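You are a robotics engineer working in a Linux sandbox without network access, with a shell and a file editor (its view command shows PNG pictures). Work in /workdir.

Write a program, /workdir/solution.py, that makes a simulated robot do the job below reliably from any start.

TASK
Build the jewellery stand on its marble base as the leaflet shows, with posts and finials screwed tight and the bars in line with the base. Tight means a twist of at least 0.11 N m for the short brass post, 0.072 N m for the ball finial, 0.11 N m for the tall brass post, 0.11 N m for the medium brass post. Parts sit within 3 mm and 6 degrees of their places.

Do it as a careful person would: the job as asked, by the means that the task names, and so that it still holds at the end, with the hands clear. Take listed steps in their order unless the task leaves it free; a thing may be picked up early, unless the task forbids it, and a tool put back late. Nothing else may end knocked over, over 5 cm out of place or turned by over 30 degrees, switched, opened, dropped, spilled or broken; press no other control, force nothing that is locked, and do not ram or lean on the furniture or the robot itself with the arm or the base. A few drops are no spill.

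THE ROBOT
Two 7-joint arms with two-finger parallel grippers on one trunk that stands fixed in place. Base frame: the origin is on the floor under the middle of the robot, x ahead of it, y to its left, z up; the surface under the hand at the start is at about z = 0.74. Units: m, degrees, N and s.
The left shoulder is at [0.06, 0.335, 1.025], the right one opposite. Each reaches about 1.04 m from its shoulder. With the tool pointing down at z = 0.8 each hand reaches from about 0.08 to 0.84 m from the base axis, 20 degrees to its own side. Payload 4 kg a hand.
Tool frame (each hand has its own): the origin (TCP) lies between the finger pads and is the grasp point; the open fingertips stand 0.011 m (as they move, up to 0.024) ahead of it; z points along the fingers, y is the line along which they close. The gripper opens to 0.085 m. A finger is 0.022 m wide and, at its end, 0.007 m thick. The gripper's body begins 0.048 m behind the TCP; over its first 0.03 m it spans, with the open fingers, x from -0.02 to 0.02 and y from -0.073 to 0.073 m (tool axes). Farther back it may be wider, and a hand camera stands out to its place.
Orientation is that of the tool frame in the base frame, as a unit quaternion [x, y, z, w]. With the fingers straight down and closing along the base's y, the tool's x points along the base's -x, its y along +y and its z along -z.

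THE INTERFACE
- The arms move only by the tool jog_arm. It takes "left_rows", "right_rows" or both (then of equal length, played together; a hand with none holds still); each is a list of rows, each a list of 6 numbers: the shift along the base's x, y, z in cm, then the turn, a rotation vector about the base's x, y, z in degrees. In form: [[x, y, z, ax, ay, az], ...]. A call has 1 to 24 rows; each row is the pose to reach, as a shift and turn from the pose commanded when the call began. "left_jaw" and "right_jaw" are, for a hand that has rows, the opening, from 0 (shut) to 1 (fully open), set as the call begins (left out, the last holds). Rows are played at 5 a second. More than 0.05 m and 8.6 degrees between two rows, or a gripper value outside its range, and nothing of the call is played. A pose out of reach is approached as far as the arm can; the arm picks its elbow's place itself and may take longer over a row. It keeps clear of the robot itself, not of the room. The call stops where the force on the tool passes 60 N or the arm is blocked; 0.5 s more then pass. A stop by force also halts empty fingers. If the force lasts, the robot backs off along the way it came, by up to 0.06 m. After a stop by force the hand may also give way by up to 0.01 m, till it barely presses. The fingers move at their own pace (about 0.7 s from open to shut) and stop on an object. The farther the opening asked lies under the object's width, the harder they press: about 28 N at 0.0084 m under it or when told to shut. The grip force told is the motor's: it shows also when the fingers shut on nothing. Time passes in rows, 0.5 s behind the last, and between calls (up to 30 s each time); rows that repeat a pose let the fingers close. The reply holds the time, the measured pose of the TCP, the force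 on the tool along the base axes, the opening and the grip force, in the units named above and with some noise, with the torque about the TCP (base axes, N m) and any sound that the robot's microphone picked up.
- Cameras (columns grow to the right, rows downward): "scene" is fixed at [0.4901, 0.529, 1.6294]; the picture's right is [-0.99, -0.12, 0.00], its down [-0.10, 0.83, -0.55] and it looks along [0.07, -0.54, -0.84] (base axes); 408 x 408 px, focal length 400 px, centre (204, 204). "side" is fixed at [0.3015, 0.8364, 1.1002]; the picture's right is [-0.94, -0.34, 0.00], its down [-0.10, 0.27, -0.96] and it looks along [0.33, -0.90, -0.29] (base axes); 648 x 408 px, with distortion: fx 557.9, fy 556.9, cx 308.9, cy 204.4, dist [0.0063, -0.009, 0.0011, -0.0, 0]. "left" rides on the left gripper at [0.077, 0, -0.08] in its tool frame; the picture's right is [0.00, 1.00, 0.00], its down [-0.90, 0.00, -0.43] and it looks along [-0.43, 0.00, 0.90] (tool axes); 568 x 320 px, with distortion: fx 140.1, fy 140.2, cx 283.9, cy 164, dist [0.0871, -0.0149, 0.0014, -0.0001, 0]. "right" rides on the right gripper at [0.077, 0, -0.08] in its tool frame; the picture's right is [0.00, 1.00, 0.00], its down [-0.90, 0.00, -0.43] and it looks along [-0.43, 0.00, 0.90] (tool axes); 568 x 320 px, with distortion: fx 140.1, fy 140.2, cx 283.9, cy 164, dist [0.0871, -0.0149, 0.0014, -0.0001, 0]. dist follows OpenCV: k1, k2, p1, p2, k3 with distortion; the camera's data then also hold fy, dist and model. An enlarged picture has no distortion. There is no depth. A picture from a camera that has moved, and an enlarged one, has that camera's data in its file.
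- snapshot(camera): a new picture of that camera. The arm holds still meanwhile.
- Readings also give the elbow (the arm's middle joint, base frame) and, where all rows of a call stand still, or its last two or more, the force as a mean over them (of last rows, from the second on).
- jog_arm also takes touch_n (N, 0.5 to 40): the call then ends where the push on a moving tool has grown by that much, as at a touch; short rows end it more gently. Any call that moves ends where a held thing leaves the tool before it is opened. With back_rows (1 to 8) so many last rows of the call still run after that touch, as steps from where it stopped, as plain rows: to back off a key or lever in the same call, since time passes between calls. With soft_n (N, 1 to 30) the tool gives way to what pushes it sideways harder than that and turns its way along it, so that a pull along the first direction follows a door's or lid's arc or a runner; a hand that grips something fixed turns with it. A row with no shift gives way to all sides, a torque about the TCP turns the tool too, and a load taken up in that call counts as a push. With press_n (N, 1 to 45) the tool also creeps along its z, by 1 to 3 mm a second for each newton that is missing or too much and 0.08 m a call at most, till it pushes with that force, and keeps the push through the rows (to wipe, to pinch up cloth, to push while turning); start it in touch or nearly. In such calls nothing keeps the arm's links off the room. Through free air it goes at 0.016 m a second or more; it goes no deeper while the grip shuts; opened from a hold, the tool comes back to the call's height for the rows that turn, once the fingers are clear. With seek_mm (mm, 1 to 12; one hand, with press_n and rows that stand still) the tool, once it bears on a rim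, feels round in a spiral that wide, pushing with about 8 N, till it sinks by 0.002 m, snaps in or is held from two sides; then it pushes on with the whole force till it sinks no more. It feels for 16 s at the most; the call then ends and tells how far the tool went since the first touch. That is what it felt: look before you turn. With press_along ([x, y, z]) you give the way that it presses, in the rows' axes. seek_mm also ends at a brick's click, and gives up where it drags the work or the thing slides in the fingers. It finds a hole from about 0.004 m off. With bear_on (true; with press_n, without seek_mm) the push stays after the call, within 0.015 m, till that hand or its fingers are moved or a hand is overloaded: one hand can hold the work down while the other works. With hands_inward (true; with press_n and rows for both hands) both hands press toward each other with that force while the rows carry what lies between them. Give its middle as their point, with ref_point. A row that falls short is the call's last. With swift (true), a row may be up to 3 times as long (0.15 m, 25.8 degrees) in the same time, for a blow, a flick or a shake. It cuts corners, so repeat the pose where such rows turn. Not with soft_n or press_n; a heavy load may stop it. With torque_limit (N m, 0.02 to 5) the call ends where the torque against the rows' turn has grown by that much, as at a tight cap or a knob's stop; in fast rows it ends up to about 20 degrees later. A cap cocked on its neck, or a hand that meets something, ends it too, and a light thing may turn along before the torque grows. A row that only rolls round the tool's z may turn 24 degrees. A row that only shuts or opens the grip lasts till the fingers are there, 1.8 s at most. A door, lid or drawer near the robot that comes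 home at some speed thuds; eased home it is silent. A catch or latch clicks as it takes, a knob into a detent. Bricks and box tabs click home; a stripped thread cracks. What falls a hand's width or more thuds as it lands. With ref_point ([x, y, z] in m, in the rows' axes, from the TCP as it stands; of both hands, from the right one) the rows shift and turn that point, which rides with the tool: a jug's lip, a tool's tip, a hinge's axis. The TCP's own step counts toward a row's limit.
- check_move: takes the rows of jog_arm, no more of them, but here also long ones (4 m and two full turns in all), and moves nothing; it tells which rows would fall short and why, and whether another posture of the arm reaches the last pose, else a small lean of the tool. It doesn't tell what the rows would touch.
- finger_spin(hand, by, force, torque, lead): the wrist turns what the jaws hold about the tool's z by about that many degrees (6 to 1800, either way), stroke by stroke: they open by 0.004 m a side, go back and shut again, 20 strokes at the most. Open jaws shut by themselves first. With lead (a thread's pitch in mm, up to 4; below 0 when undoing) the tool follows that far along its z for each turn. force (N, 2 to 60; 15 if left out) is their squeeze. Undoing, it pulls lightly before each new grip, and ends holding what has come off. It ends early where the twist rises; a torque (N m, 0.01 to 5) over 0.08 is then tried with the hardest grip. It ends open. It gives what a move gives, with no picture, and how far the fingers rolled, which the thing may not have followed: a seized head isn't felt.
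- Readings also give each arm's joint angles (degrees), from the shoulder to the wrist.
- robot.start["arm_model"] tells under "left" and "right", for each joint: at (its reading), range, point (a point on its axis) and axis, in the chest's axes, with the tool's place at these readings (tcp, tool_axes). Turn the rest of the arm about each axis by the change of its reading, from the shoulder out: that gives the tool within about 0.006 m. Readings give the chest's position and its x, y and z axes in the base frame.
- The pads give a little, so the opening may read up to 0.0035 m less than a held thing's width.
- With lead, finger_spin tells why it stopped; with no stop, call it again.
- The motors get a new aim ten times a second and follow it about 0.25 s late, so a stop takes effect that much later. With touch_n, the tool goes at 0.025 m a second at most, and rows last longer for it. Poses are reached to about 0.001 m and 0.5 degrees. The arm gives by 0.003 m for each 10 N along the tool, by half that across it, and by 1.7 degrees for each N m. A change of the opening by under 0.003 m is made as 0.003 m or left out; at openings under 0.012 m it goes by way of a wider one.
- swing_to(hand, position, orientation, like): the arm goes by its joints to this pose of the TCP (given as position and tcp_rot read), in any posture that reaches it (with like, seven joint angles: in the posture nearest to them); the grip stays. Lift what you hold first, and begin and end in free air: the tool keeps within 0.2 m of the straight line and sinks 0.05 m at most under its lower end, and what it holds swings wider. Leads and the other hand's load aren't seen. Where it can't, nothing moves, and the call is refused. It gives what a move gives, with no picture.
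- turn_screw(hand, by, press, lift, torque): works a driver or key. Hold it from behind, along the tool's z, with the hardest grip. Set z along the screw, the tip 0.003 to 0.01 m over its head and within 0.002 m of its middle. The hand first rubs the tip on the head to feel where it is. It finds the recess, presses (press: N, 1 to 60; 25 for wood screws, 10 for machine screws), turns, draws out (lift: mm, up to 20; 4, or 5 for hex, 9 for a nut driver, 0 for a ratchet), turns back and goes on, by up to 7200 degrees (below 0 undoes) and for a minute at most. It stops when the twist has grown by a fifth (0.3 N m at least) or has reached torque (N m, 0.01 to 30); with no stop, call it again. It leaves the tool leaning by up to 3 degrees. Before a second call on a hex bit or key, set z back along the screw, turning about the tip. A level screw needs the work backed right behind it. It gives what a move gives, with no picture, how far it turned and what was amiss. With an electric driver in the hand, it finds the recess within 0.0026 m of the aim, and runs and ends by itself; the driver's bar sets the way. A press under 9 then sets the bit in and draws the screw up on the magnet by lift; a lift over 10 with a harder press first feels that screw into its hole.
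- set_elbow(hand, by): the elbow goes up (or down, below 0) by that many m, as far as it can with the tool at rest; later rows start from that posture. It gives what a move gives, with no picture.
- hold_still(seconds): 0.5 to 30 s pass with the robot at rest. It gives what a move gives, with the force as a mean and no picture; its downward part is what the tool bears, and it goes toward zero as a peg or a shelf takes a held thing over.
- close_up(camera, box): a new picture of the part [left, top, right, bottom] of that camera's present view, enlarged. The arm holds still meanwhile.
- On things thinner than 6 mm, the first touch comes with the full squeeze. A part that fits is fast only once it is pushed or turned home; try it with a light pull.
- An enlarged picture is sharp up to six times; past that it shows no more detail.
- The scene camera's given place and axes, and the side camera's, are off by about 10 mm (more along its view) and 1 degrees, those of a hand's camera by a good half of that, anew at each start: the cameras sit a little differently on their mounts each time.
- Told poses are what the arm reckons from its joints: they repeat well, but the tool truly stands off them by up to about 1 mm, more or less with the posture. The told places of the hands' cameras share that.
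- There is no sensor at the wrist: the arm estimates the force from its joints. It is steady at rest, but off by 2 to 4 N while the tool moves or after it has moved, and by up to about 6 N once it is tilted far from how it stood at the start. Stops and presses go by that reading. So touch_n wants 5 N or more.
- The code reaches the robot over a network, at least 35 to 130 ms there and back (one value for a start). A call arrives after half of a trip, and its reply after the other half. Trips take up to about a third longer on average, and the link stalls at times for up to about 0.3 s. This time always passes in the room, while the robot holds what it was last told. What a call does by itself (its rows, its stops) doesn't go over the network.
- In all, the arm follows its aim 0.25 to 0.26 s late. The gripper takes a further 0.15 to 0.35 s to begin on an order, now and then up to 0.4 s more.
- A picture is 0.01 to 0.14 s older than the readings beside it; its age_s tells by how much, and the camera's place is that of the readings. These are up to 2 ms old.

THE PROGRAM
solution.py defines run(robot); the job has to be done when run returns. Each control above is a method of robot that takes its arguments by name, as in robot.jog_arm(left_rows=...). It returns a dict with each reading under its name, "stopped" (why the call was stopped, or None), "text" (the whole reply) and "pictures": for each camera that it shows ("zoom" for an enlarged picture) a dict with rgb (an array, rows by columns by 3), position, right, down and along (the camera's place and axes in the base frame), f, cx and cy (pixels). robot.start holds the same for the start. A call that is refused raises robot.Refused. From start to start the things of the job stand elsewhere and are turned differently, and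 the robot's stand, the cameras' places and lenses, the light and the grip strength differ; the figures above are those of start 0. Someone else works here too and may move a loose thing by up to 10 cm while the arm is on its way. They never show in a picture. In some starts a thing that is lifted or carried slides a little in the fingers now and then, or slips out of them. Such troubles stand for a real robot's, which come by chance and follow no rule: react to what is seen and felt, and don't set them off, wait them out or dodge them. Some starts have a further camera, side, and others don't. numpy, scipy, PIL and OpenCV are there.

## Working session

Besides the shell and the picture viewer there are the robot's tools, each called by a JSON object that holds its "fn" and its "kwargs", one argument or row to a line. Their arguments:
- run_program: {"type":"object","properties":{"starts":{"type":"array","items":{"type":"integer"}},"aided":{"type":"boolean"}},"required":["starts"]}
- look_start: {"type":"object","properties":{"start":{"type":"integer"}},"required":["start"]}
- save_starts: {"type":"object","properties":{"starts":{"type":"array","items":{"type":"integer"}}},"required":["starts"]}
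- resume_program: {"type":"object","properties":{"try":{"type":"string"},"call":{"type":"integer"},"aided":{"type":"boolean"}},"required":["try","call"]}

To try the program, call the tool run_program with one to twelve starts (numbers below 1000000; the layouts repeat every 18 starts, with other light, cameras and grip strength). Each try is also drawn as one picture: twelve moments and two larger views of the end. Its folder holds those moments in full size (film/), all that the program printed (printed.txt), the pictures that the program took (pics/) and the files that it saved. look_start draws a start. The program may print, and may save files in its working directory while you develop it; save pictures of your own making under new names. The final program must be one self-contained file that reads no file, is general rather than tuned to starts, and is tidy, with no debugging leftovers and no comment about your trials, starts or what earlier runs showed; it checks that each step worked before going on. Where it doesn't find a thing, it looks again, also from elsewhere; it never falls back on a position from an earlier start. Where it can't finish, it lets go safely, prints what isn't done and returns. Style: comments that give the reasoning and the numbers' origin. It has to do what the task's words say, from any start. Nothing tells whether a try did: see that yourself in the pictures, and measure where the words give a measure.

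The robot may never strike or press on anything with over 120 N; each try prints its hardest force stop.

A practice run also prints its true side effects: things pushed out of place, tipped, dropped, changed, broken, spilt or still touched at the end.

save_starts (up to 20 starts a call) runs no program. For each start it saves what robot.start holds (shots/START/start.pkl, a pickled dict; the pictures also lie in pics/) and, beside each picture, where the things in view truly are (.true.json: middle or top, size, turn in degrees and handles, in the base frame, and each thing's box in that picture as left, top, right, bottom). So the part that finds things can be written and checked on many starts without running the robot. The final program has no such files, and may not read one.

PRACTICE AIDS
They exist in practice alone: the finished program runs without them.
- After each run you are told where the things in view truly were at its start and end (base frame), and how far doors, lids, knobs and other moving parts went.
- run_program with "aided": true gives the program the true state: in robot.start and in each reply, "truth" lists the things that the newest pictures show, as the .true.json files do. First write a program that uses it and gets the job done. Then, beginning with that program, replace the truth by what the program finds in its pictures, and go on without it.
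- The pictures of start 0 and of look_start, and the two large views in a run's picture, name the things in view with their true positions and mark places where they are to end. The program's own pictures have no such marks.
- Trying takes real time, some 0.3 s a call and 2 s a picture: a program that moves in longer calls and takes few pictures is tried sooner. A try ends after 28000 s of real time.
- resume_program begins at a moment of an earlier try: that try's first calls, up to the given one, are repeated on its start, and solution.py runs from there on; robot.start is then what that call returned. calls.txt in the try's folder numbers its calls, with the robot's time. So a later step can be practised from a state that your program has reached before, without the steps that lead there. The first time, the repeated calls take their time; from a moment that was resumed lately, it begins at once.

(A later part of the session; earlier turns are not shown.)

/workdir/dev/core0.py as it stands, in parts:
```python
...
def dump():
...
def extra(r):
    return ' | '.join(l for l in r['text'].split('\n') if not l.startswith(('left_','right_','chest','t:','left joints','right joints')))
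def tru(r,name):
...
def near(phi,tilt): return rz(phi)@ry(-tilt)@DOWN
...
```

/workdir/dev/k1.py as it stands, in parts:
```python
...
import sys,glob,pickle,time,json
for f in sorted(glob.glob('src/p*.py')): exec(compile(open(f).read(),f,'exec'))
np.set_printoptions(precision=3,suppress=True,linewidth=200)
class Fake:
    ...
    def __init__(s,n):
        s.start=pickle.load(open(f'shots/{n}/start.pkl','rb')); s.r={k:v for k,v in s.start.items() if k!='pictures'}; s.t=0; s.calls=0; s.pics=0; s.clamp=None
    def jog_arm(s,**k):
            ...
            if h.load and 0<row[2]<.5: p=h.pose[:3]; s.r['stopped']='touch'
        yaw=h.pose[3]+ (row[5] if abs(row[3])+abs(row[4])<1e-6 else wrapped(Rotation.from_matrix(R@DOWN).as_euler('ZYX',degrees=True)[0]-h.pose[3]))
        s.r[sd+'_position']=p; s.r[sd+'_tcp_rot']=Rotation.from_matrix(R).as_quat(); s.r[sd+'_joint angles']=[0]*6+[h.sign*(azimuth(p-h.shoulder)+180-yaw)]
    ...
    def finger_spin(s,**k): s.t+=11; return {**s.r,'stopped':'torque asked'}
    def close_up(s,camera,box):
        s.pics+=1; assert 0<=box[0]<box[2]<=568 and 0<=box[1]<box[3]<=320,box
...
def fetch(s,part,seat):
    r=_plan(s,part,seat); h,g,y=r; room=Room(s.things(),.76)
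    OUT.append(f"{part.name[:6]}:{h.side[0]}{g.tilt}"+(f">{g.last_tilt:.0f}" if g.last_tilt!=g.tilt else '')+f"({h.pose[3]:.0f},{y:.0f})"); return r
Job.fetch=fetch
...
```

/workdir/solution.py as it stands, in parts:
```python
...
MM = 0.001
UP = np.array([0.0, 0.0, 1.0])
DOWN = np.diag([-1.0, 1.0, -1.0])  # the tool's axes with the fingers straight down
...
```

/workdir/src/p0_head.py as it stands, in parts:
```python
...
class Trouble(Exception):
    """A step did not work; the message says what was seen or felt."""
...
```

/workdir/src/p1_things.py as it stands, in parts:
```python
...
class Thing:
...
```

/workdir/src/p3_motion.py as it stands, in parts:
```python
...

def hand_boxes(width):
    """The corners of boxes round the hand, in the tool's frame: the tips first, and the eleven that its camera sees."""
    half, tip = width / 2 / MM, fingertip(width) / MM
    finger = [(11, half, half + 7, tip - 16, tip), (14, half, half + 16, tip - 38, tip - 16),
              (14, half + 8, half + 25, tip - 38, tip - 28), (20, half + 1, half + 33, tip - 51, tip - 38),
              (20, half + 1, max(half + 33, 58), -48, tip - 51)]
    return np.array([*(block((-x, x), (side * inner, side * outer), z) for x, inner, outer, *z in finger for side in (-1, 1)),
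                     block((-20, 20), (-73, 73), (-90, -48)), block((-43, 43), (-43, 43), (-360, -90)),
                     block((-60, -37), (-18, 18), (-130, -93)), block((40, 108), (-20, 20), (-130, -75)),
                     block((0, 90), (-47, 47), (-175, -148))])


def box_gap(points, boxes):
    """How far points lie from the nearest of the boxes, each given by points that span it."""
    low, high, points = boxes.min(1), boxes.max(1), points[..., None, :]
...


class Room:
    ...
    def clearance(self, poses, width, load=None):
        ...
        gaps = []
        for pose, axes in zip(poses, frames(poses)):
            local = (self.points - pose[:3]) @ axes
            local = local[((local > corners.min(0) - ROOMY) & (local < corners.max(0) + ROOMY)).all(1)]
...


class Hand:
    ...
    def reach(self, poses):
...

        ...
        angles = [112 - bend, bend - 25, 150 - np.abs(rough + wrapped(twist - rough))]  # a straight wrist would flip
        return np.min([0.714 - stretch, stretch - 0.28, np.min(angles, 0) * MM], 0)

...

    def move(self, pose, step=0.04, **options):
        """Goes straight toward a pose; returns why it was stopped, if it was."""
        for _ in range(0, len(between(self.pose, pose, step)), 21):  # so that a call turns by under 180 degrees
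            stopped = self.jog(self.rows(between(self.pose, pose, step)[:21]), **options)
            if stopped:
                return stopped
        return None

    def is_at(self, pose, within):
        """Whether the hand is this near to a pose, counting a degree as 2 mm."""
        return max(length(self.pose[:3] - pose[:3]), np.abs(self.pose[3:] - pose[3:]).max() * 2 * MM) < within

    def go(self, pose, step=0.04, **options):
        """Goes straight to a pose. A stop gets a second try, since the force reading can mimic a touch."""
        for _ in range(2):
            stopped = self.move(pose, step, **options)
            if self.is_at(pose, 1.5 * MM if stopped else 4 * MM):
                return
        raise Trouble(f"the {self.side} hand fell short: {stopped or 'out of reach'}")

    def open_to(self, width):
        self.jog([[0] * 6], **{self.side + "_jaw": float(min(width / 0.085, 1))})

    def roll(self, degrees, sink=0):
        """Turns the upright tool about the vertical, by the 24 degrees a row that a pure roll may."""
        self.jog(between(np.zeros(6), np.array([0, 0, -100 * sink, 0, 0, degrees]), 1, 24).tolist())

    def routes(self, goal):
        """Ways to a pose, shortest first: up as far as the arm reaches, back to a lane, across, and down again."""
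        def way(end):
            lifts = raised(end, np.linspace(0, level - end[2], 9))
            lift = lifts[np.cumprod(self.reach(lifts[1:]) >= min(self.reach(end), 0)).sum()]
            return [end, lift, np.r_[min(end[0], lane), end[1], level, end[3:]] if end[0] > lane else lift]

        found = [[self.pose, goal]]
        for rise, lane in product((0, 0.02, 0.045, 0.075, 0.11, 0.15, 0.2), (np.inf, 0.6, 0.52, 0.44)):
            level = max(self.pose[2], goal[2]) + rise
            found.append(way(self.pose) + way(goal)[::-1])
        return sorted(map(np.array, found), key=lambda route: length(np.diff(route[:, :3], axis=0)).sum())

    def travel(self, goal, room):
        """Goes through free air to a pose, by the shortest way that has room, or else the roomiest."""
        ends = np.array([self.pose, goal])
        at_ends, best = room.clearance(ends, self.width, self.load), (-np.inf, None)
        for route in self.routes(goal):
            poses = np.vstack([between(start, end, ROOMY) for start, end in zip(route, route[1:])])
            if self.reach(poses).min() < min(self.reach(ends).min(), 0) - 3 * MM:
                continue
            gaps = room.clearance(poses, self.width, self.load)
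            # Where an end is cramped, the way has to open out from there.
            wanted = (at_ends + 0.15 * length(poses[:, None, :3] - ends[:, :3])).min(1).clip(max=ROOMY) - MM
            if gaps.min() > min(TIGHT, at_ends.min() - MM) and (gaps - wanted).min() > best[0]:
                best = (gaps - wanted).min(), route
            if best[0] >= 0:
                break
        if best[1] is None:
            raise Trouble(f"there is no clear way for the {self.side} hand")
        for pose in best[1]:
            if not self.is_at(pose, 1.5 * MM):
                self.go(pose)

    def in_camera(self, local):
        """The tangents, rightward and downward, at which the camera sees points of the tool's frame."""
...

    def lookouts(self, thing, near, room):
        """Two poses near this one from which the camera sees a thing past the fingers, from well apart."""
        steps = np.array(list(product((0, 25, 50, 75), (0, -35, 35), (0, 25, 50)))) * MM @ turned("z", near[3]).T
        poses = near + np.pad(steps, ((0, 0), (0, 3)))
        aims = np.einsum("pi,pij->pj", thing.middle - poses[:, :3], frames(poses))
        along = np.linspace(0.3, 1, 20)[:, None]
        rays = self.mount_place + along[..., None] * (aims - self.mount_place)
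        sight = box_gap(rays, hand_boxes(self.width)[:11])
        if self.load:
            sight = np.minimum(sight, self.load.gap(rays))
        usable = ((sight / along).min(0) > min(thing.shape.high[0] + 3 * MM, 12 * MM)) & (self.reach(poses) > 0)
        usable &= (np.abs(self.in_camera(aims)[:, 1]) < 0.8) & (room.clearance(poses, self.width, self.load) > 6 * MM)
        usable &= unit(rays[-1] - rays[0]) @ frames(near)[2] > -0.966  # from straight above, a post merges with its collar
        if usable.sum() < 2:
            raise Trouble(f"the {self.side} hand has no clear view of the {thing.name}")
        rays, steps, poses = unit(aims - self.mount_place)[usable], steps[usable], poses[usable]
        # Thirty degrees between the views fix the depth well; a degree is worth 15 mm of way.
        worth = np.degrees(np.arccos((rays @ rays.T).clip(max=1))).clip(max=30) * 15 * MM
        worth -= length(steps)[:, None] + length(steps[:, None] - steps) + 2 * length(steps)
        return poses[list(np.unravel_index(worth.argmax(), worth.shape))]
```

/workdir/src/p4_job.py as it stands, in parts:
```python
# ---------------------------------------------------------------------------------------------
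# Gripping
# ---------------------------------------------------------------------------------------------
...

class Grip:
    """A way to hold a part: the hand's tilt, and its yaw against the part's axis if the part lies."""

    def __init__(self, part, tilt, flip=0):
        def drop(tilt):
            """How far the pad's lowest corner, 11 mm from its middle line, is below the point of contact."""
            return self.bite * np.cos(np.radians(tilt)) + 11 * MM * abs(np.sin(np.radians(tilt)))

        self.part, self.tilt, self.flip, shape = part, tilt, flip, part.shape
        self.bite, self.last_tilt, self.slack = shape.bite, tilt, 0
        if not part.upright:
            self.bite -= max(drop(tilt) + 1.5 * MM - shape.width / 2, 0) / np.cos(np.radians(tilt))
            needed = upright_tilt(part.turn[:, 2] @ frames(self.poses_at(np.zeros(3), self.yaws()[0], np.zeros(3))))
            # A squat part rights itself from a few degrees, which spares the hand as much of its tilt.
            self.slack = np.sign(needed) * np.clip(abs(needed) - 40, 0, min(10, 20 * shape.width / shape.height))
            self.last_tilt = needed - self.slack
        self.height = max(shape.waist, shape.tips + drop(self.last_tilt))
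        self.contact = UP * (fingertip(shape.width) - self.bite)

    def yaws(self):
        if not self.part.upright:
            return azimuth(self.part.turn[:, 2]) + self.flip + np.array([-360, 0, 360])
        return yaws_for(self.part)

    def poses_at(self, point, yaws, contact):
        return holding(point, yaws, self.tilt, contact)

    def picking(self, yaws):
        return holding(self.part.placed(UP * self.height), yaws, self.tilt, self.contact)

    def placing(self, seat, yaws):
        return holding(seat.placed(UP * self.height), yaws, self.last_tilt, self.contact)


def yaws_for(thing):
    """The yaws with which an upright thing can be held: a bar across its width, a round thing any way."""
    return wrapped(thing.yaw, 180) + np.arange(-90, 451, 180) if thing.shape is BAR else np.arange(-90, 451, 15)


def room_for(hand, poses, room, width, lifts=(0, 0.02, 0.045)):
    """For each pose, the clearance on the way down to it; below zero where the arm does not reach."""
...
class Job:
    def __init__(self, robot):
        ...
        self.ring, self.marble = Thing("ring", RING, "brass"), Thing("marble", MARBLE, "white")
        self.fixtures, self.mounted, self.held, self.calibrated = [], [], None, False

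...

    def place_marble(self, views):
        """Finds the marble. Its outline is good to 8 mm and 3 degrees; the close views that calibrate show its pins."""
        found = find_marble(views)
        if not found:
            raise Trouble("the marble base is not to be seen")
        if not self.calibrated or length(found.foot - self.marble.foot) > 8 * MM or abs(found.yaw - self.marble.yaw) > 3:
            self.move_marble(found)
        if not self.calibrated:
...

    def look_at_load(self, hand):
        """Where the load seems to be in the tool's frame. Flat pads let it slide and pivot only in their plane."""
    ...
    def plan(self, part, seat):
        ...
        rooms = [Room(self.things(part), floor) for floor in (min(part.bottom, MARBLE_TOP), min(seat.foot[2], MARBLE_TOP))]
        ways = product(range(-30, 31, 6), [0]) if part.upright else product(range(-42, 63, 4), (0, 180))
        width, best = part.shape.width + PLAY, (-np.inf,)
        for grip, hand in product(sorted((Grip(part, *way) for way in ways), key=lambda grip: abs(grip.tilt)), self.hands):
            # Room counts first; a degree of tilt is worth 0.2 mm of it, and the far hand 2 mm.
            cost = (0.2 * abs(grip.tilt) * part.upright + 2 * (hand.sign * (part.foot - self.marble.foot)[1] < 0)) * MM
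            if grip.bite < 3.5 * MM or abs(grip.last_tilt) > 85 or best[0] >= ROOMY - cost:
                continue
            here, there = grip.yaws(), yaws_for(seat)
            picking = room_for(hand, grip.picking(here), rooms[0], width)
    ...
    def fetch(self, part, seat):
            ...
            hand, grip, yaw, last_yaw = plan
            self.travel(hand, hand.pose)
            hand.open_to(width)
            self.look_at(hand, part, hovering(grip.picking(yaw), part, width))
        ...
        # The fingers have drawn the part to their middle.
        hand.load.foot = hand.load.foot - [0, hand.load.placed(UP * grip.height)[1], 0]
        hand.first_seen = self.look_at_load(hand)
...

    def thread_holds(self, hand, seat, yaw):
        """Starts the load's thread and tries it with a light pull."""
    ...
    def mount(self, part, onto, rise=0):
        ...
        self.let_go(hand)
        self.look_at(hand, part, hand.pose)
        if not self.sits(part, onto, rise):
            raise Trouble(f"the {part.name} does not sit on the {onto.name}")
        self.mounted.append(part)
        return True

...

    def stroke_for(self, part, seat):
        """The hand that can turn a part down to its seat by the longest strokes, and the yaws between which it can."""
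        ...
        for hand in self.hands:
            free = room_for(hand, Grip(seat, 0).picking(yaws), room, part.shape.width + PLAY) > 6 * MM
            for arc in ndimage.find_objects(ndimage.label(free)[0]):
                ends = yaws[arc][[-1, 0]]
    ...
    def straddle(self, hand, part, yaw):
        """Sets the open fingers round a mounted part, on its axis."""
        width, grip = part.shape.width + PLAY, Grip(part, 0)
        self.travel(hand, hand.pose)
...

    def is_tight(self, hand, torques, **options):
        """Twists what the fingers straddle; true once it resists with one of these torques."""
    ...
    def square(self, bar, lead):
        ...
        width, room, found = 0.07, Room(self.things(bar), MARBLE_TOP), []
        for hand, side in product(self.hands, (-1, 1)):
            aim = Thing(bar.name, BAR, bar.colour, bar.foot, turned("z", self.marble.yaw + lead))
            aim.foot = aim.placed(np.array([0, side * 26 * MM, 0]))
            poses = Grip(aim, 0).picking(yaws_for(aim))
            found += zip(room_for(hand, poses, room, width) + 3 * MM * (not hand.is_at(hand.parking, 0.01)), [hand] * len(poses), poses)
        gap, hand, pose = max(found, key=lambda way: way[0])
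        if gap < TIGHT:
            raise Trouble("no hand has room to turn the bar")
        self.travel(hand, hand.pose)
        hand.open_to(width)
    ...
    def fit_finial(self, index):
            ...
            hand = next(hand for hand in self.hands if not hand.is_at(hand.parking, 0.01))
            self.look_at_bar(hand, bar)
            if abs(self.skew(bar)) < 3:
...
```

```bash
cd /workdir && python - <<'EOF'
s=open('src/p3_motion.py').read()
old=s[s.index("def hand_boxes(width):"):s.index("def box_gap(")]
new='''def hand_boxes(width):
    """The corners of boxes round the hand, in the tool's frame: the tips first, and last the four behind its camera's view."""
    half, tip = width / 2 / MM, fingertip(width) / MM
    finger = [(11, half, half + 7, tip - 16, tip), (14, half, half + 16, tip - 38, tip - 16),
              (14, half + 8, half + 24, tip - 38, tip - 28), (14, half + 8, half + 30, tip - 46, tip - 38),
              (20, half + 1, half + 14, -48, tip - 38), (14, half + 8, half + 34, -48, tip - 46),
              (10, half + 20, max(half + 34, 58), -48, max(tip - 56, -47))]
    return np.array([*(block((-x, x), (side * inner, side * outer), z) for x, inner, outer, *z in finger for side in (-1, 1)),
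                     block((-20, 20), (-73, 73), (-90, -48)), block((-43, 43), (-43, 43), (-360, -90)),
                     block((-60, -37), (-18, 18), (-130, -93)), block((40, 108), (-20, 20), (-130, -75)),
                     block((0, 90), (-47, 47), (-175, -148))])


'''
s=s.replace(old,new).replace("[:11]","[:-4]")
s=s.replace("return np.min([0.714 - stretch, stretch - 0.28, np.min(angles, 0) * MM], 0)",'''return np.min([0.718 - stretch, stretch - 0.28, np.min(angles, 0) * MM], 0)

    def eased(self, poses):
        """Poses beyond the arm's stretch are leaned outward about the pads, by up to 12 degrees, to come within it."""
        axes = frames(poses)
        arm = poses[..., :3] - 0.3095 * axes[..., 2] - self.shoulder
        angle = np.clip((length(arm) - 0.716) / 0.28, 0, 0.21)
        leaned = Rotation.from_rotvec(unit(np.cross(arm, UP)) * angle[..., None]).as_matrix() @ axes
        angles = Rotation.from_matrix(leaned @ DOWN).as_euler("ZYX", degrees=True)
        return poses + np.concatenate([0.018 * (axes - leaned)[..., 2], wrapped(angles - poses[..., 3:])], -1)''')
old=s[s.index("    def move(self, pose"):s.index("    def open_to(")]
new='''    def move(self, pose, step=0.04, **options):
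        """Goes straight toward a pose; returns why it was stopped, if it was."""
        for _ in range(0, len(between(self.pose, self.eased(pose), step)), 21):  # so that a call turns by under 180 degrees
            stopped = self.jog(self.rows(between(self.pose, self.eased(pose), step)[:21]), **options)
            if stopped:
                return stopped
        return None

    def is_at(self, pose, within):
        """Whether the hand is this near to a pose, counting a degree as 2 mm."""
        off = self.pose - self.eased(pose)
        return max(length(off[:3]), np.abs(off[3:]).max() * 2 * MM) < within

    def go(self, pose, step=0.04, **options):
        """Goes straight to a pose. A stop gets a second try, since the force reading can mimic a touch."""
        for _ in range(2):
            stopped = self.move(pose, step, **options)
            if self.is_at(pose, 1.5 * MM if stopped else 4 * MM):
                return
        raise Trouble(f"the {self.side} hand fell short: {stopped or 'out of reach'}")

'''
s=s.replace(old,new)
old=s[s.index("    def roll(self"):s.index("    def in_camera(")]
new='''    def roll(self, degrees, sink=0):
        """Turns the tool about its own axis, to a greater yaw, by the 24 degrees a row that a pure roll may."""
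        self.jog(np.linspace(0, np.r_[-100 * sink * UP, -degrees * self.axes[:, 2]], int(abs(degrees) // 24) + 2)[1:].tolist())

    def routes(self, goal):
        """Ways to a pose, shortest first: straight, or up, back to a lane, across, and down again."""
        def way(end):
            return [end, np.r_[end[:2], level, end[3:]], np.r_[min(end[0], lane), end[1], level, end[3:]]]

        found = [[self.pose, goal]]
        for rise, lane in product((0, 0.02, 0.045, 0.075, 0.11, 0.15, 0.2), (np.inf, 0.6, 0.52, 0.44)):
            level = max(self.pose[2], goal[2]) + rise
            found.append(way(self.pose) + way(goal)[::-1])
        return [self.eased(route) for route in
                sorted(map(np.array, found), key=lambda route: length(np.diff(route[:, :3], axis=0)).sum())]

    def travel(self, goal, room):
        """Goes through free air to a pose, by the shortest way that has room, or else the roomiest."""
        ends = np.array([self.pose, self.eased(goal)])
        at_ends, best = room.clearance(ends, self.width, self.load), (-np.inf, None)
        for route in self.routes(goal):
            poses = np.vstack([between(start, end, ROOMY) for start, end in zip(route, route[1:])])
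            if self.reach(poses).min() < min(self.reach(ends).min(), 0) - 3 * MM:
                continue
            gaps = room.clearance(poses, self.width, self.load)
            # Where an end is cramped, the way has to open out from there.
            wanted = (at_ends + 0.15 * length(poses[:, None, :3] - ends[:, :3])).min(1).clip(max=ROOMY) - MM
            if gaps.min() > min(TIGHT, at_ends.min() - MM) and (gaps - wanted).min() > best[0]:
                best = (gaps - wanted).min(), route
            if best[0] >= 0:
                break
        if best[1] is None:
            raise Trouble(f"there is no clear way for the {self.side} hand")
        for pose in best[1][1:]:
            if not self.is_at(pose, 1.5 * MM):
                self.go(pose)

'''
s=s.replace(old,new)
old=s[s.index("    def lookouts("):]
new='''    def lookouts(self, thing, near, room):
        """Two poses near this one from which the camera sees a thing past the fingers, from well apart."""
        steps = np.array(list(product((0, 25, 50, 75), (0, -35, 35), (0, 25, 50)))) * MM
        poses = self.eased(np.vstack([near + np.c_[steps @ turned("z", near[3] + turn).T, 0 * steps + [turn, 0, 0]]
                                      for turn in (0, -30, 30, -75, 75)]))
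        sights = thing.middle - poses[:, :3] - frames(poses) @ self.mount_place
        local = np.einsum("pi,pij->pj", sights, frames(poses))
        along = np.linspace(0.3, 1, 20)[:, None]
        rays = self.mount_place + along[..., None] * local
        beside = box_gap(rays, hand_boxes(self.width)[:-4])
        if self.load:
            beside = np.minimum(beside, self.load.gap(rays))
        usable = (beside / along).min(0) > min(thing.shape.high[0] + 3 * MM, 12 * MM)
        usable &= (np.abs(self.in_camera(rays[-1])[:, 1]) < 0.8) & (self.reach(poses) > 0)
        usable &= unit(sights)[:, 2] > -0.966  # within 15 degrees of straight down, a post merges with its collar
        usable[usable] = room.clearance(poses[usable], self.width, self.load) > 6 * MM
        if usable.sum() < 2:
            raise Trouble(f"the {self.side} hand has no clear view of the {thing.name}")
        sights, poses = unit(sights[usable]), poses[usable]
        # Thirty degrees between the views fix the depth well; each of them is worth 15 mm of way.
        worth = np.degrees(np.arccos((sights @ sights.T).clip(max=1))).clip(max=30) * 15 * MM
        for start, end, weight in ((near, poses[:, None], 1), (poses[:, None], poses, 1), (poses, near, 2)):
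            worth = worth - weight * length((end - start) * [1, 1, 1, 2 * MM, 0, 0])
        return poses[list(np.unravel_index(worth.argmax(), worth.shape))]
'''
s=s.replace(old,new)
s=s.replace("        for pose, axes in zip(poses, frames(poses)):\n            local = (self.points","        for pose in poses:\n            axes = frames(pose)\n            local = (self.points")
open('src/p3_motion.py','w').write(s)

s=open('src/p4_job.py').read()
old=s[s.index("class Grip:"):s.index("def yaws_for(")]
new='''class Grip:
    """A way to hold a part: the hand's tilt, its yaw against the axis of a part that lies, and its shift along a bar."""

    def __init__(self, part, tilt=0, flip=0, shift=0):
        def drop(tilt):
            """How far the pad's lowest corner, 11 mm from its middle line, is below the point of contact."""
            return self.bite * np.cos(np.radians(tilt)) + 11 * MM * abs(np.sin(np.radians(tilt)))

        self.part, self.tilt, self.flip, self.shift, shape = part, tilt, flip, shift, part.shape
        self.bite, self.last_tilt, self.slack = shape.bite, tilt, 0
        if not part.upright:
            self.bite -= max(drop(tilt) + 1.5 * MM - shape.width / 2, 0) / np.cos(np.radians(tilt))
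            needed = upright_tilt(part.turn[:, 2] @ turned("ZY", [self.yaws()[0], tilt]) @ DOWN)
            # A squat part rights itself from a few degrees, which spares the hand as much of its tilt.
            self.slack = np.sign(needed) * np.clip(abs(needed) - 40, 0, min(10, 20 * shape.width / shape.height))
            self.last_tilt = needed - self.slack
        self.height = max(shape.waist, shape.tips + drop(self.last_tilt))
        self.contact = UP * (fingertip(shape.width) - self.bite) + shift * turned("y", -tilt)[:, 0]

    def yaws(self):
        if not self.part.upright:
            return azimuth(self.part.turn[:, 2]) + self.flip + np.array([-360, 0, 360])
        return yaws_for(self.part)

    def picking(self, yaws):
        return holding(self.part.placed(UP * self.height), yaws, self.tilt, self.contact)

    def placing(self, seat, yaws):
        return holding(seat.placed(UP * self.height), yaws, self.last_tilt, self.contact)


def grips_for(part):
    """The grips to consider, best first, each with what it costs in clearance: 0.2 mm for a degree or a mm of shift."""
    if not part.upright:
        grips = [Grip(part, tilt, flip) for tilt, flip in product(range(-42, 63, 4), (0, 180))]
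        return [(0, grip) for grip in grips if grip.bite > 3.5 * MM and abs(grip.last_tilt) < 85]
    shifts_along = np.array([0, -10, 10, -20, 20] if part.shape is BAR else [0]) * MM
    return sorted(((0.2 * (abs(tilt) * MM + abs(shift)), Grip(part, tilt, shift=shift))
                   for tilt, shift in product(range(-30, 31, 6), shifts_along)), key=lambda pair: pair[0])


'''
s=s.replace(old,new)
old=s[s.index("def room_for("):s.index("# ---------------------------------------------------------------------------------------------\n# The job")]
new='''def room_for(hand, poses, room, width, exact=0.026):
    """For each pose, the clearance on the way down to it; below zero where the arm cannot keep its attitude over the last stretch."""
    gaps = np.full(len(poses), -1.0)
    within = np.minimum(hand.reach(poses), hand.reach(raised(poses, exact))) > 4 * MM
    if within.any():
        gaps[within] = np.min([room.clearance(hand.eased(raised(poses[within], lift)), width) for lift in (0, 0.02, 0.045)], 0)
    return gaps


'''
s=s.replace(old,new)
old=s[s.index("        ways = product(range(-30, 31, 6)"):s.index("            here, there = grip.yaws()")]
new='''        width, best = part.shape.width + PLAY, (-np.inf,)
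        for (cost, grip), hand in product(grips_for(part), self.hands):
            cost += 2 * MM * (hand.sign * (part.foot - self.marble.foot)[1] < 0)  # the hand from the other side
            if best[0] >= ROOMY - cost:
                continue
'''
s=s.replace(old,new)
s=s.replace("            self.travel(hand, hand.pose)\n","").replace("        self.travel(hand, hand.pose)\n","")
s=s.replace('''            free = room_for(hand, Grip(seat, 0).picking(yaws), room, part.shape.width + PLAY) > 6 * MM
''','''            # A ball can be turned with the hand leaning by 3 degrees, which adds 15 mm of reach; a post cannot.
            poses = Grip(seat).picking(yaws)
            gain = 15 * MM * (part.shape is FINIAL)
            free = (hand.reach(raised(poses, part.shape.thread * MM)) > 3 * MM - gain) & (hand.reach(hand.eased(poses)) > 0)
            for lift in (0, 0.02, 0.045):
                free[free] = room.clearance(hand.eased(raised(poses, lift))[free], part.shape.width + PLAY) > 6 * MM
''')
s=s.replace("Grip(part, 0)","Grip(part)").replace("Grip(seat, 0)","Grip(seat)")
s=s.replace('''            aim = Thing(bar.name, BAR, bar.colour, bar.foot, turned("z", self.marble.yaw + lead))
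            aim.foot = aim.placed(np.array([0, side * 26 * MM, 0]))
            poses = Grip(aim, 0).picking(yaws_for(aim))
''','''            poses = Grip(aim, tilt, shift=side * 26 * MM).picking(yaws_for(aim))
''').replace('''        for hand, side in product(self.hands, (-1, 1)):
''','''        aim = Thing(bar.name, BAR, bar.colour, bar.foot, turned("z", self.marble.yaw + lead))
        for hand, side, tilt in product(self.hands, (-1, 1), (0, -8, 8, -16, 16)):
''').replace("found += zip(room_for(hand, poses, room, width) + 3 * MM * (not hand.is_at(hand.parking, 0.01)), [hand] * len(poses), poses)",
"found += [(gap - 3 * MM * hand.is_at(hand.parking, 0.01) - 0.2 * MM * abs(tilt), hand, pose)\n                      for gap, pose in zip(room_for(hand, poses, room, width), poses) if gap > TIGHT]").replace('''        gap, hand, pose = max(found, key=lambda way: way[0])
        if gap < TIGHT:
            raise Trouble("no hand has room to turn the bar")
''','''        if not found:
            raise Trouble("no hand has room to turn the bar")
        _, hand, pose = max(found, key=lambda way: way[0])
''')
s=s.replace('''        hand.load.foot = hand.load.foot - [0, hand.load.placed(UP * grip.height)[1], 0]''','''        hand.load.foot = hand.load.foot - [0, hand.load.placed(UP * grip.height)[1], 0]''')
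open('src/p4_job.py','w').write(s)
s=open('dev/k1.py').read()
s=s.replace("row[5] if abs(row[3])+abs(row[4])<1e-6 else","row[5] if abs(row[5])>170 else").replace('''{h.side[0]}{g.tilt}"+''','''{h.side[0]}{g.tilt}"+(f"s{g.shift*1000:.0f}" if g.shift else '')+''').replace("""f"({h.pose[3]:.0f},{y:.0f})\"""","''").replace("part.name[:6]","part.name[:3]")
open('dev/k1.py','w').write(s)
EOF
(python dev/k1.py 'range(0,9)' > tmp/k1a.txt 2>&1 &  python dev/k1.py 'range(9,18)' > tmp/k1b.txt 2>&1; wait); cat tmp/k1a.txt tmp/k1b.txt | cut -c1-420
```

```text
0 ([], array([0., 0., 0.]))
   col:l0 col:l0 col:l0 sho:l-6 [l290] med:l6 [r290] tal:l0 [l290] bar:r6 bar:r0 bar:r0 fin:l0 [l120] [l120] fin:l6 [l295] [l295] fin:l0 [l295] [l295] pin:r12 tea:r12 cre:r0 pot:r0 lid:r0
   sim 1291 calls 740 pics 180 cpu 42
1 ([], array([-0.,  0.,  0.]))
   col:l0 col:l0 col:l0 sho:l-6 [l290] med:l6 [r290] tal:l0 [l290] bar:r6 bar:r0 bar:r-12s-20 fin:l0 [l120] [l120] fin:l6 [l295] [l295] fin:l0 [l295] [l295] pin:r0 tea:r12 cre:r0 pot:r0 lid:r0
   sim 1299 calls 751 pics 180 cpu 33
2 ([], array([0., 0., 0.]))
   cre:l-34>61 col:l0 col:l0 col:l0 sho:l-6 [l290] med:l6 [r290] tal:l0 [l290] bar:r6 bar:r0 bar:r0 fin:l0 [l120] [l120] fin:l6 [l295] [l295] fin:l0 [l295] [l295] pin:r12 tea:r12 cre:l24 pot:r0 lid:r0
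   sim 1317 calls 752 pics 183 cpu 36
3 ([], array([0.05, 0.05, 0.  ]))
   col:l0 col:l0 col:l-6 sho:l-6 [l290] med:l6 [r290] tal:l0 [l290] bar:l-12 bar:r-18 bar:r-18s-20 fin:l0 [l120] [l120] fin:l12 [r295] [r295] fin:l0 [l295] [l295] pin:r12 tea:r12 cre:r18 pot:r-6 lid:r6
   sim 1310 calls 734 pics 180 cpu 38
4 ([], array([ 0.05, -0.05,  0.  ]))
TROUBLE the medium post, tight the left hand has no clear view of the medium post
   col:l0 col:l6 col:r-6 sho:l-6 [l290] med:l18
   sim 301 calls 169 pics 66 cpu 7
5 ([], array([-0.,  0.,  0.]))
   col:l0 col:l0 col:l0 sho:l-6 [l290] med:l6 [r290] tal:l0 [l290] bar:r6 bar:r0 bar:r18s20 fin:l0 [l120] [l120] fin:l6 [l295] [l295] fin:l0 [l295] [l295] pin:r12 tea:r12 cre:r0 pot:r0 lid:r0
   sim 1287 calls 736 pics 180 cpu 37
6 ([], array([ 0. , -0.1,  0. ]))
   col:l0 col:l0 col:r0 sho:l-6 [l290] med:l18 [r290] tal:l6 [r290] bar:r0 bar:r0 bar:r18s20 fin:l0 [l120] [l120] fin:r0 [r295] [r295] fin:l6 [r295] [r295] pin:r12 tea:r12 cre:r0 pot:r0 lid:r0
   sim 1332 calls 735 pics 180 cpu 42
7 ([], array([0., 0., 0.]))
   cre:r54>-41 col:l0 col:l0 col:l0 sho:l-6 [l290] med:l6 [r290] tal:l0 [l290] bar:r6 bar:r0 bar:r-12s-20 fin:l0 [l120] [l120] fin:l6 [l295] [l295] fin:l0 [l295] [l295] pin:r-12 tea:r12 cre:l24 pot:r0 lid:r0
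   sim 1332 calls 756 pics 183 cpu 37
8 ([], array([0., 0., 0.]))
   col:l0 col:l0 col:l0 sho:l-6 [l290] med:l6 [r290] tal:l0 [l290] bar:r6 bar:r0 bar:r18s20 fin:l0 [l120] [l120] fin:l6 [l295] [l295] fin:l0 [l295] [l295] pin:r12 tea:r12 cre:r0 pot:r0 lid:r0
   sim 1288 calls 741 pics 180 cpu 32
9 ([], array([0.05, 0.05, 0.  ]))
   col:l0 col:l0 col:l-6 sho:l-6 [l290] med:l6 [r290] tal:l0 [l290] bar:l-12 bar:r-18 bar:r18s20 fin:l0 [l120] [l120] fin:l12 [r295] [r295] fin:l0 [l295] [l295] pin:r-6 tea:r12 cre:r18 pot:r-6 lid:r6
   sim 1323 calls 734 pics 180 cpu 32
10 ([], array([ 0.05, -0.1 ,  0.  ]))
TROUBLE the medium post, tight the left hand has no clear view of the medium post
   col:l0 col:l6 col:r0 sho:l6 [l285]
   sim 265 calls 149 pics 60 cpu 5
11 ([], array([0. , 0.1, 0. ]))
   col:l0 col:l0 col:l0 sho:l-6 [l285] med:l0 [l290] tal:l0 [l285] bar:l0 bar:r-12 bar:r0 fin:l0 [l120] [l120] fin:l0 [l295] [l295] fin:l0 [l295] [l295] pin:r18 tea:r12 cre:r18 pot:r0 lid:r0
   sim 1273 calls 730 pics 180 cpu 32
12 ([], array([0.05, 0.05, 0.  ]))
   col:l0 col:l0 col:l-6 sho:l-6 [l290] med:l6 [r290] tal:l0 [l290] bar:l-12 bar:r-18 bar:r-12s-20 fin:l0 [l120] [l120] fin:l12 [r295] [r295] fin:l0 [l295] [l295] pin:r-6 tea:r12 cre:r18 pot:r-6 lid:r6
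   sim 1321 calls 740 pics 180 cpu 30
13 ([], array([0.05, 0.  , 0.  ]))
   col:l0 col:l0 col:l12 sho:l-6 [l290] med:l12 [r290] tal:l6 [l290] bar:r18s10 bar:r12 bar:r18s20 fin:l0 [l120] [l120] fin:l12 [r295] [r295] fin:l6 [l295] [l295] pin:r-12 tea:r12 cre:r18 pot:r-6 lid:r-6
   sim 1295 calls 727 pics 180 cpu 32
14 ([], array([0., 0., 0.]))
   col:l0 col:l0 col:l0 sho:l-6 [l290] med:l6 [r290] tal:l0 [l290] bar:r6 bar:r0 bar:r18s20 fin:l0 [l120] [l120] fin:l6 [l295] [l295] fin:l0 [l295] [l295] pin:r12 tea:r12 cre:r0 pot:r0 lid:r0
   sim 1288 calls 738 pics 180 cpu 32
15 ([], array([ 0.05, -0.1 ,  0.  ]))
TROUBLE the medium post, tight the left hand has no clear view of the medium post
   col:l0 col:l6 col:r0 sho:l-6 [l285]
   sim 260 calls 150 pics 60 cpu 9
16 ([], array([0.05, 0.05, 0.  ]))
   col:l0 col:l0 col:l-6 sho:l-6 [l290] med:l6 [r290] tal:l0 [l290] bar:l-12 bar:r-18 bar:r0s20 fin:l0 [l120] [l120] fin:l12 [r295] [r295] fin:l0 [l295] [l295] pin:r12 tea:r12 cre:r18 pot:r-6 lid:r6
   sim 1311 calls 734 pics 180 cpu 41
17 ([], array([0.  , 0.05, 0.  ]))
   col:l0 col:l0 col:l0 sho:l-6 [l290] med:l0 [l290] tal:l0 [l290] bar:l-6 bar:r-6 bar:r-18s-20 fin:l0 [l120] [l120] fin:l0 [l295] [l295] fin:l0 [l295] [l295] pin:r18 tea:r12 cre:r0 pot:r0 lid:r0
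   sim 1263 calls 724 pics 180 cpu 41
```

```bash
cd /workdir && cat > tmp/dbg.py <<'EOF'
import sys
src=open('dev/k1.py').read()
src=src.replace("exec(compile(open(f).read(),f,'exec'))","exec(compile(open(f).read().replace('        if usable.sum() < 2:','        if usable.sum() < 2: print(near,thing.foot,((beside / along).min(0)>.011).sum(),(np.abs(self.in_camera(rays[-1])[:, 1]) < 0.8).sum(),(self.reach(poses) > 0).sum(),(unit(sights)[:, 2] > -0.966).sum(),(room.clearance(poses, self.width, self.load)>.006).sum(),self.reach(near),self.width)\\n        if usable.sum() < 2:'),f,'exec'))")
exec(src)
EOF
python tmp/dbg.py [4,10]
```

```text
4 ([], array([ 0.05, -0.05,  0.  ]))
[  0.66   -0.145   0.932 120.     18.      0.   ] [ 0.662 -0.148  0.773] 167 180 144 19 180 0.008442048334758256 0.026000000000000002
TROUBLE the medium post, tight the left hand has no clear view of the medium post
   col:l0 col:l6 col:r-6 sho:l-6 [l290] med:l18
   sim 301 calls 169 pics 66 cpu 5
10 ([], array([ 0.05, -0.1 ,  0.  ]))
[  0.75    0.229   0.905 165.     24.      0.   ] [0.754 0.228 0.745] 150 180 180 0 180 0.014680496879595516 0.026000000000000002
TROUBLE the medium post, tight the left hand has no clear view of the medium post
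   col:l0 col:l6 col:r0 sho:l6 [l285]
   sim 265 calls 149 pics 60 cpu 4
```

```bash
cd /workdir && python - <<'EOF'
s=open('src/p3_motion.py').read()
s=s.replace('''        usable &= unit(sights)[:, 2] > -0.966  # within 15 degrees of straight down, a post merges with its collar
''','')
s=s.replace("product((0, 25, 50, 75), (0, -35, 35), (0, 25, 50))","product((0, 25, 50, 75), (0, -35, 35, -60, 60), (0, 25, 50))")
s=s.replace('''        # Thirty degrees between the views fix the depth well; each of them is worth 15 mm of way.
        worth = np.degrees(np.arccos((sights @ sights.T).clip(max=1))).clip(max=30) * 15 * MM
''','''        # Thirty degrees between the views fix the depth well, and 15 from the vertical part a post from
        # its collar; each such degree is worth 15 mm of way.
        slant = np.degrees(np.arccos(-sights[:, 2])).clip(max=15)
        worth = (np.degrees(np.arccos((sights @ sights.T).clip(max=1))).clip(max=30) + slant + slant[:, None]) * 15 * MM
''')
open('src/p3_motion.py','w').write(s)
s=open('src/p4_job.py').read()
s=s.replace('''        self.look_at(hand, part, hand.pose)
        if not self.sits(part, onto, rise):
            raise Trouble(f"the {part.name} does not sit on the {onto.name}")
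        self.mounted.append(part)
''','''        self.look_at(hand, part, hand.pose)
        if not self.sits(part, onto, rise):
            raise Trouble(f"the {part.name} does not sit on the {onto.name}")
        self.mounted.append(part)
''')
open('src/p4_job.py','w').write(s)
EOF
cat > dev/wrap.py <<'EOF'


# ================= development wrapper =================
import pickle, time, traceback, os
np.set_printoptions(precision=4, suppress=True, linewidth=220)
DEV = dict(calls=[], fits=[], n=0, t=0, truth={}, zoom=0, job=None)
def say(*a): print(f"[{DEV['n']:4d} {DEV['t']:6.1f}]", *a, flush=True)
class Spy:
    def __init__(s, robot): s.robot, s.start, s.Refused = robot, robot.start, robot.Refused
    def __getattr__(s, name):
        def call(**k):
            try: r = getattr(s.robot, name)(**k)
            except s.Refused as e: say('REFUSED', name, k, e); raise
            DEV['n'] += 1; DEV['t'] = r.get('t', DEV['t'])
            if name == 'close_up':
                DEV['zoom'] += 1; r['pictures']['zoom']['index'] = DEV['zoom']; DEV['truth'] = r.get('truth') or []
            else:
                extra = [l for l in r['text'].split('\n') if not l.startswith(('left_', 'right_', 'chest', 't:', 'left joints', 'right joints'))]
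                extra = ' | '.join(l for l in extra if l.strip())
                if extra and ('touch' not in extra or 'sound' in extra or DEV.get('loud')): say('   ', name, extra[:200])
            DEV['calls'].append((name, k, {a: b for a, b in r.items() if a not in ('pictures', 'text')}))
            return r
        return call
_vinit = View.__init__
def vinit(s, camera, picture, blinds=()):
    _vinit(s, camera, picture, blinds); s.meta = {a: b for a, b in picture.items() if a != 'rgb'}; s.truth = DEV['truth']; s.rgb0 = picture['rgb']
    DEV.setdefault('views', {})[picture['index']] = s
View.__init__ = vinit
def pack(t): return (t.name, next((k for k, v in {**globals(), **POSTS, **TRAYS}.items() if v is t.shape), None), t.colour, t.foot, t.turn)
def true_of(thing, truth):
    key = {'collar': 'collar', 'bar': 'bar', 'finial': 'finial'}.get(thing.name, thing.name.split()[0] if 'post' in thing.name else thing.name.split()[-1])
    c = [t for t in truth if key in t['name'] and (key != 'pot' or 'lid' not in t['name'])]
    return min(c, key=lambda t: length(t['centre'] - thing.middle)) if c else None
def err(thing, truth):
    t = true_of(thing, truth)
    return '' if not t else f"err {((thing.middle - t['centre']) * 1000).round(1)}" + (f" tilt {t['tilt']}" if t['tilt'] else '') + (f" yaw {t['yaw']}" if thing.shape is BAR else '')
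_fit = fit
def fit(thing, views, freedom, others=(), reaches=(5, 3, 1.5, 1)):
    before = thing.copy(); r = _fit(thing, views, freedom, others, reaches)
    who = traceback.extract_stack(limit=2)[0].name
    if who in ('look_at', 'look_at_load', 'look_at_bar', 'place_marble'):
        DEV['fits'].append(dict(who=who, n=DEV['n'], before=pack(before), after=pack(thing), views=[v.meta['index'] for v in views], freedom=freedom, others=[pack(o) for o in others], r=r))
        if who != 'look_at_bar':
            say(f"  {who[5:]} {thing.name} z{views[-1].meta['index']}", (r[0] / np.maximum(r[1], 1)).round(2), r[1], 'moved', ((thing.middle - before.middle) * 1000).round(1), err(thing, views[-1].truth))
    return r
def traced(cls, name, after):
    f = getattr(cls, name)
    def g(s, *a, **k):
        r = f(s, *a, **k); after(s, r, *a); return r
    setattr(cls, name, g)
traced(Job, 'fetch', lambda s, r, part, seat: say('FETCHED', part.name, r[0].side, 'tilt', r[1].tilt, 'shift', r[1].shift, 'yaw', round(r[0].pose[3]), r[2], 'w', r[0].width))
traced(Job, 'insert', lambda s, r, hand, onto, rise, yaw: say('INSERTED', r, ((hand.carried().foot - onto.foot - UP * rise) * 1000).round(1)))
traced(Job, 'thread_holds', lambda s, r, *a: say('  holds', r))
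traced(Job, 'is_tight', lambda s, r, *a: say('  tight', r))
traced(Job, 'stroke_for', lambda s, r, *a: say('  stroke', r[0].side, r[1:]))
traced(Job, 'look_at_bar', lambda s, r, hand, bar: say('  skew', round(s.skew(bar), 1), err(bar, DEV['truth'])))
def surveyed(s, r):
    T = [t for v in list(DEV['views'].values())[-30:] for t in v.truth][::-1]
    say('SURVEY', s.marble.foot[:2], round(s.marble.yaw, 1), [(t.name, t.foot[:2].round(3).tolist(), round(t.yaw)) for t in s.fixtures])
    say('  ', '; '.join(f"{p.name}{'' if p.upright else ' LYING'} {err(p, T)}" for p in s.parts if p not in s.mounted and (not p.upright or T and true_of(p, T) and length(p.middle - true_of(p, T)['centre']) > .003)))
traced(Job, 'survey', surveyed)
def state(job):
    return dict(things=[(t.foot, t.turn) for t in (job.marble, *job.studs, *job.pegs, job.ring, *job.parts)], fixtures=[pack(t) for t in job.fixtures],
                mounted=[job.parts.index(p) for p in job.mounted], finials=[job.parts.index(p) for p in job.finials],
                cams=[(h.camera.offset, h.camera.white) for h in job.hands], lens=[{**h.lens, 'rgb': None} for h in job.hands], mounts=[(h.mount_place, h.mount_axes) for h in job.hands], step=DEV.get('step', 0), n=DEV['n'])
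_do = Job.do
def do(s, step):
    DEV['step'] = DEV.get('step', 0) + 1; DEV['job'] = s
    if DEV['step'] < DEV.get('skip', 0): return
    if DEV['step'] > DEV.get('until', 99): raise Trouble('enough')
    s.robot.hold_still(seconds=0.5); DEV.setdefault('states', {})[DEV['step']] = state(s)
    say('STEP', DEV['step'], list(s.steps())[DEV['step'] - 1][0]); return _do(s, step)
Job.do = do
_run = run
def run(robot):
    spy = Spy(robot); t0 = time.process_time()
    if 'RESUME' in globals():
        S = pickle.loads(__import__('base64').b64decode(RESUME)); DEV['skip'] = S['step']
        spy.start = {**robot.start, 'pictures': {side: {**l, 'rgb': np.zeros((320, 568, 3), np.uint8)} for side, l in zip(('left', 'right'), S['lens'])}}
        _survey = Job.survey
        def restore(job):
            Job.survey = _survey; job.calibrated = True
            for t, (foot, turn) in zip((job.marble, *job.studs, *job.pegs, job.ring, *job.parts), S['things']): t.foot, t.turn = foot, turn
            job.fixtures = [Thing(n, {**globals(), **TRAYS}[k], c, f, R) for n, k, c, f, R in S['fixtures']]
            job.mounted += [job.parts[i] for i in S['mounted']]; job.finials[:] = [job.parts[i] for i in S['finials']]
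            for h, (o, w), m in zip(job.hands, S['cams'], S['mounts']): h.camera.offset, h.camera.white = o, w; h.mount_place, h.mount_axes = m
        Job.survey = restore
    try: _run(spy)
    except Exception: traceback.print_exc(file=__import__('sys').stdout)
    finally:
        views = {i: dict(meta=v.meta, blinds=v.blinds, offset=v.camera.offset, white=v.camera.white, truth=v.truth, png=cv2.imencode('.png', v.rgb0)[1]) for i, v in DEV.get('views', {}).items()}
        pickle.dump(dict(calls=DEV['calls'], fits=DEV['fits'], views=views, states=DEV.get('states')), open('log.pkl', 'wb'))
        say('cpu', round(time.process_time() - t0))
EOF
cat > dev/mk.py <<'EOF'
# mk.py [until=N] [resume=RUN:STEP] [plain]
import sys,glob,pickle,base64
a=dict(x.split('=') if '=' in x else (x,1) for x in sys.argv[1:])
s='\n\n'.join(open(f).read().strip('\n')+'\n' for f in sorted(glob.glob('src/p*.py')))
if 'plain' not in a:
    s+=open('dev/wrap.py').read()
    if 'until' in a: s+=f"DEV['until']={a['until']}\n"
    if 'extra' in a: s+=open(a['extra']).read()
    if 'resume' in a:
        run,step=a['resume'].split(':'); S=pickle.load(open(f'runs/{run}/log.pkl','rb'))['states'][int(step)]
        s+=f"RESUME={base64.b64encode(pickle.dumps(S))!r}\n"; print('resume at call',S['n'])
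open('solution.py','w').write(s); compile(s,'solution.py','exec')
EOF
(python dev/k1.py '[4,10,15]' > tmp/k1a.txt 2>&1 &  python dev/k1.py '[2,7,13]' > tmp/k1b.txt 2>&1; wait); cat tmp/k1a.txt tmp/k1b.txt | cut -c1-420; python dev/mk.py until=5
```

```text
4 ([], array([ 0.05, -0.05,  0.  ]))
   col:l0 col:l6 col:r-6 sho:l-6 [l290] med:l18 [r285] tal:l6 [r290] bar:r12 bar:r0 bar:r18s20 fin:l0 [l120] [l120] fin:l18 [r295] [r295] fin:l12 [r295] [r295] pin:r12 tea:r12 cre:r18 pot:r-6 lid:r-6
   sim 1306 calls 725 pics 180 cpu 42
10 ([], array([ 0.05, -0.1 ,  0.  ]))
   col:l0 col:l6 col:r0 sho:l6 [l285] med:l24 [r285] tal:l12 [r285] bar:r6 bar:r0 bar:r18s20 fin:l0 [l120] [l120] fin:r12 [r295] [r295] fin:l18 [r295] [r295] pin:r-6 tea:r12 cre:r18 pot:r-6 lid:r0
   sim 1322 calls 737 pics 180 cpu 41
15 ([], array([ 0.05, -0.1 ,  0.  ]))
   col:l0 col:l6 col:r0 sho:l-6 [l285] med:l24 [r285] tal:l12 [r285] bar:r6 bar:r0s-20 bar:r0s-20 fin:l0 [l120] [l120] fin:r12 [r295] [r295] fin:l18 [r295] [r295] pin:r12 tea:r12 cre:r18 pot:r-6 lid:r-6
   sim 1302 calls 723 pics 180 cpu 32
2 ([], array([0., 0., 0.]))
   cre:l-34>61 col:l0 col:l0 col:l0 sho:l-6 [l290] med:l6 [r290] tal:l0 [l290] bar:r6 bar:r0 bar:r0 fin:l0 [l120] [l120] fin:l6 [l295] [l295] fin:l0 [l295] [l295] pin:r12 tea:r12 cre:l24 pot:r0 lid:r0
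   sim 1287 calls 734 pics 183 cpu 42
7 ([], array([0., 0., 0.]))
   cre:r54>-41 col:l0 col:l0 col:l0 sho:l-6 [l290] med:l6 [r290] tal:l0 [l290] bar:r6 bar:r0 bar:r-12s-20 fin:l0 [l120] [l120] fin:l6 [l295] [l295] fin:l0 [l295] [l295] pin:r-12 tea:r12 cre:l24 pot:r0 lid:r0
   sim 1315 calls 743 pics 183 cpu 43
13 ([], array([0.05, 0.  , 0.  ]))
   col:l0 col:l0 col:l12 sho:l-6 [l290] med:l12 [r290] tal:l6 [l290] bar:r18s10 bar:r12 bar:r18s20 fin:l0 [l120] [l120] fin:l12 [r295] [r295] fin:l6 [l295] [l295] pin:r-12 tea:r12 cre:r18 pot:r-6 lid:r-6
   sim 1284 calls 723 pics 180 cpu 29
```

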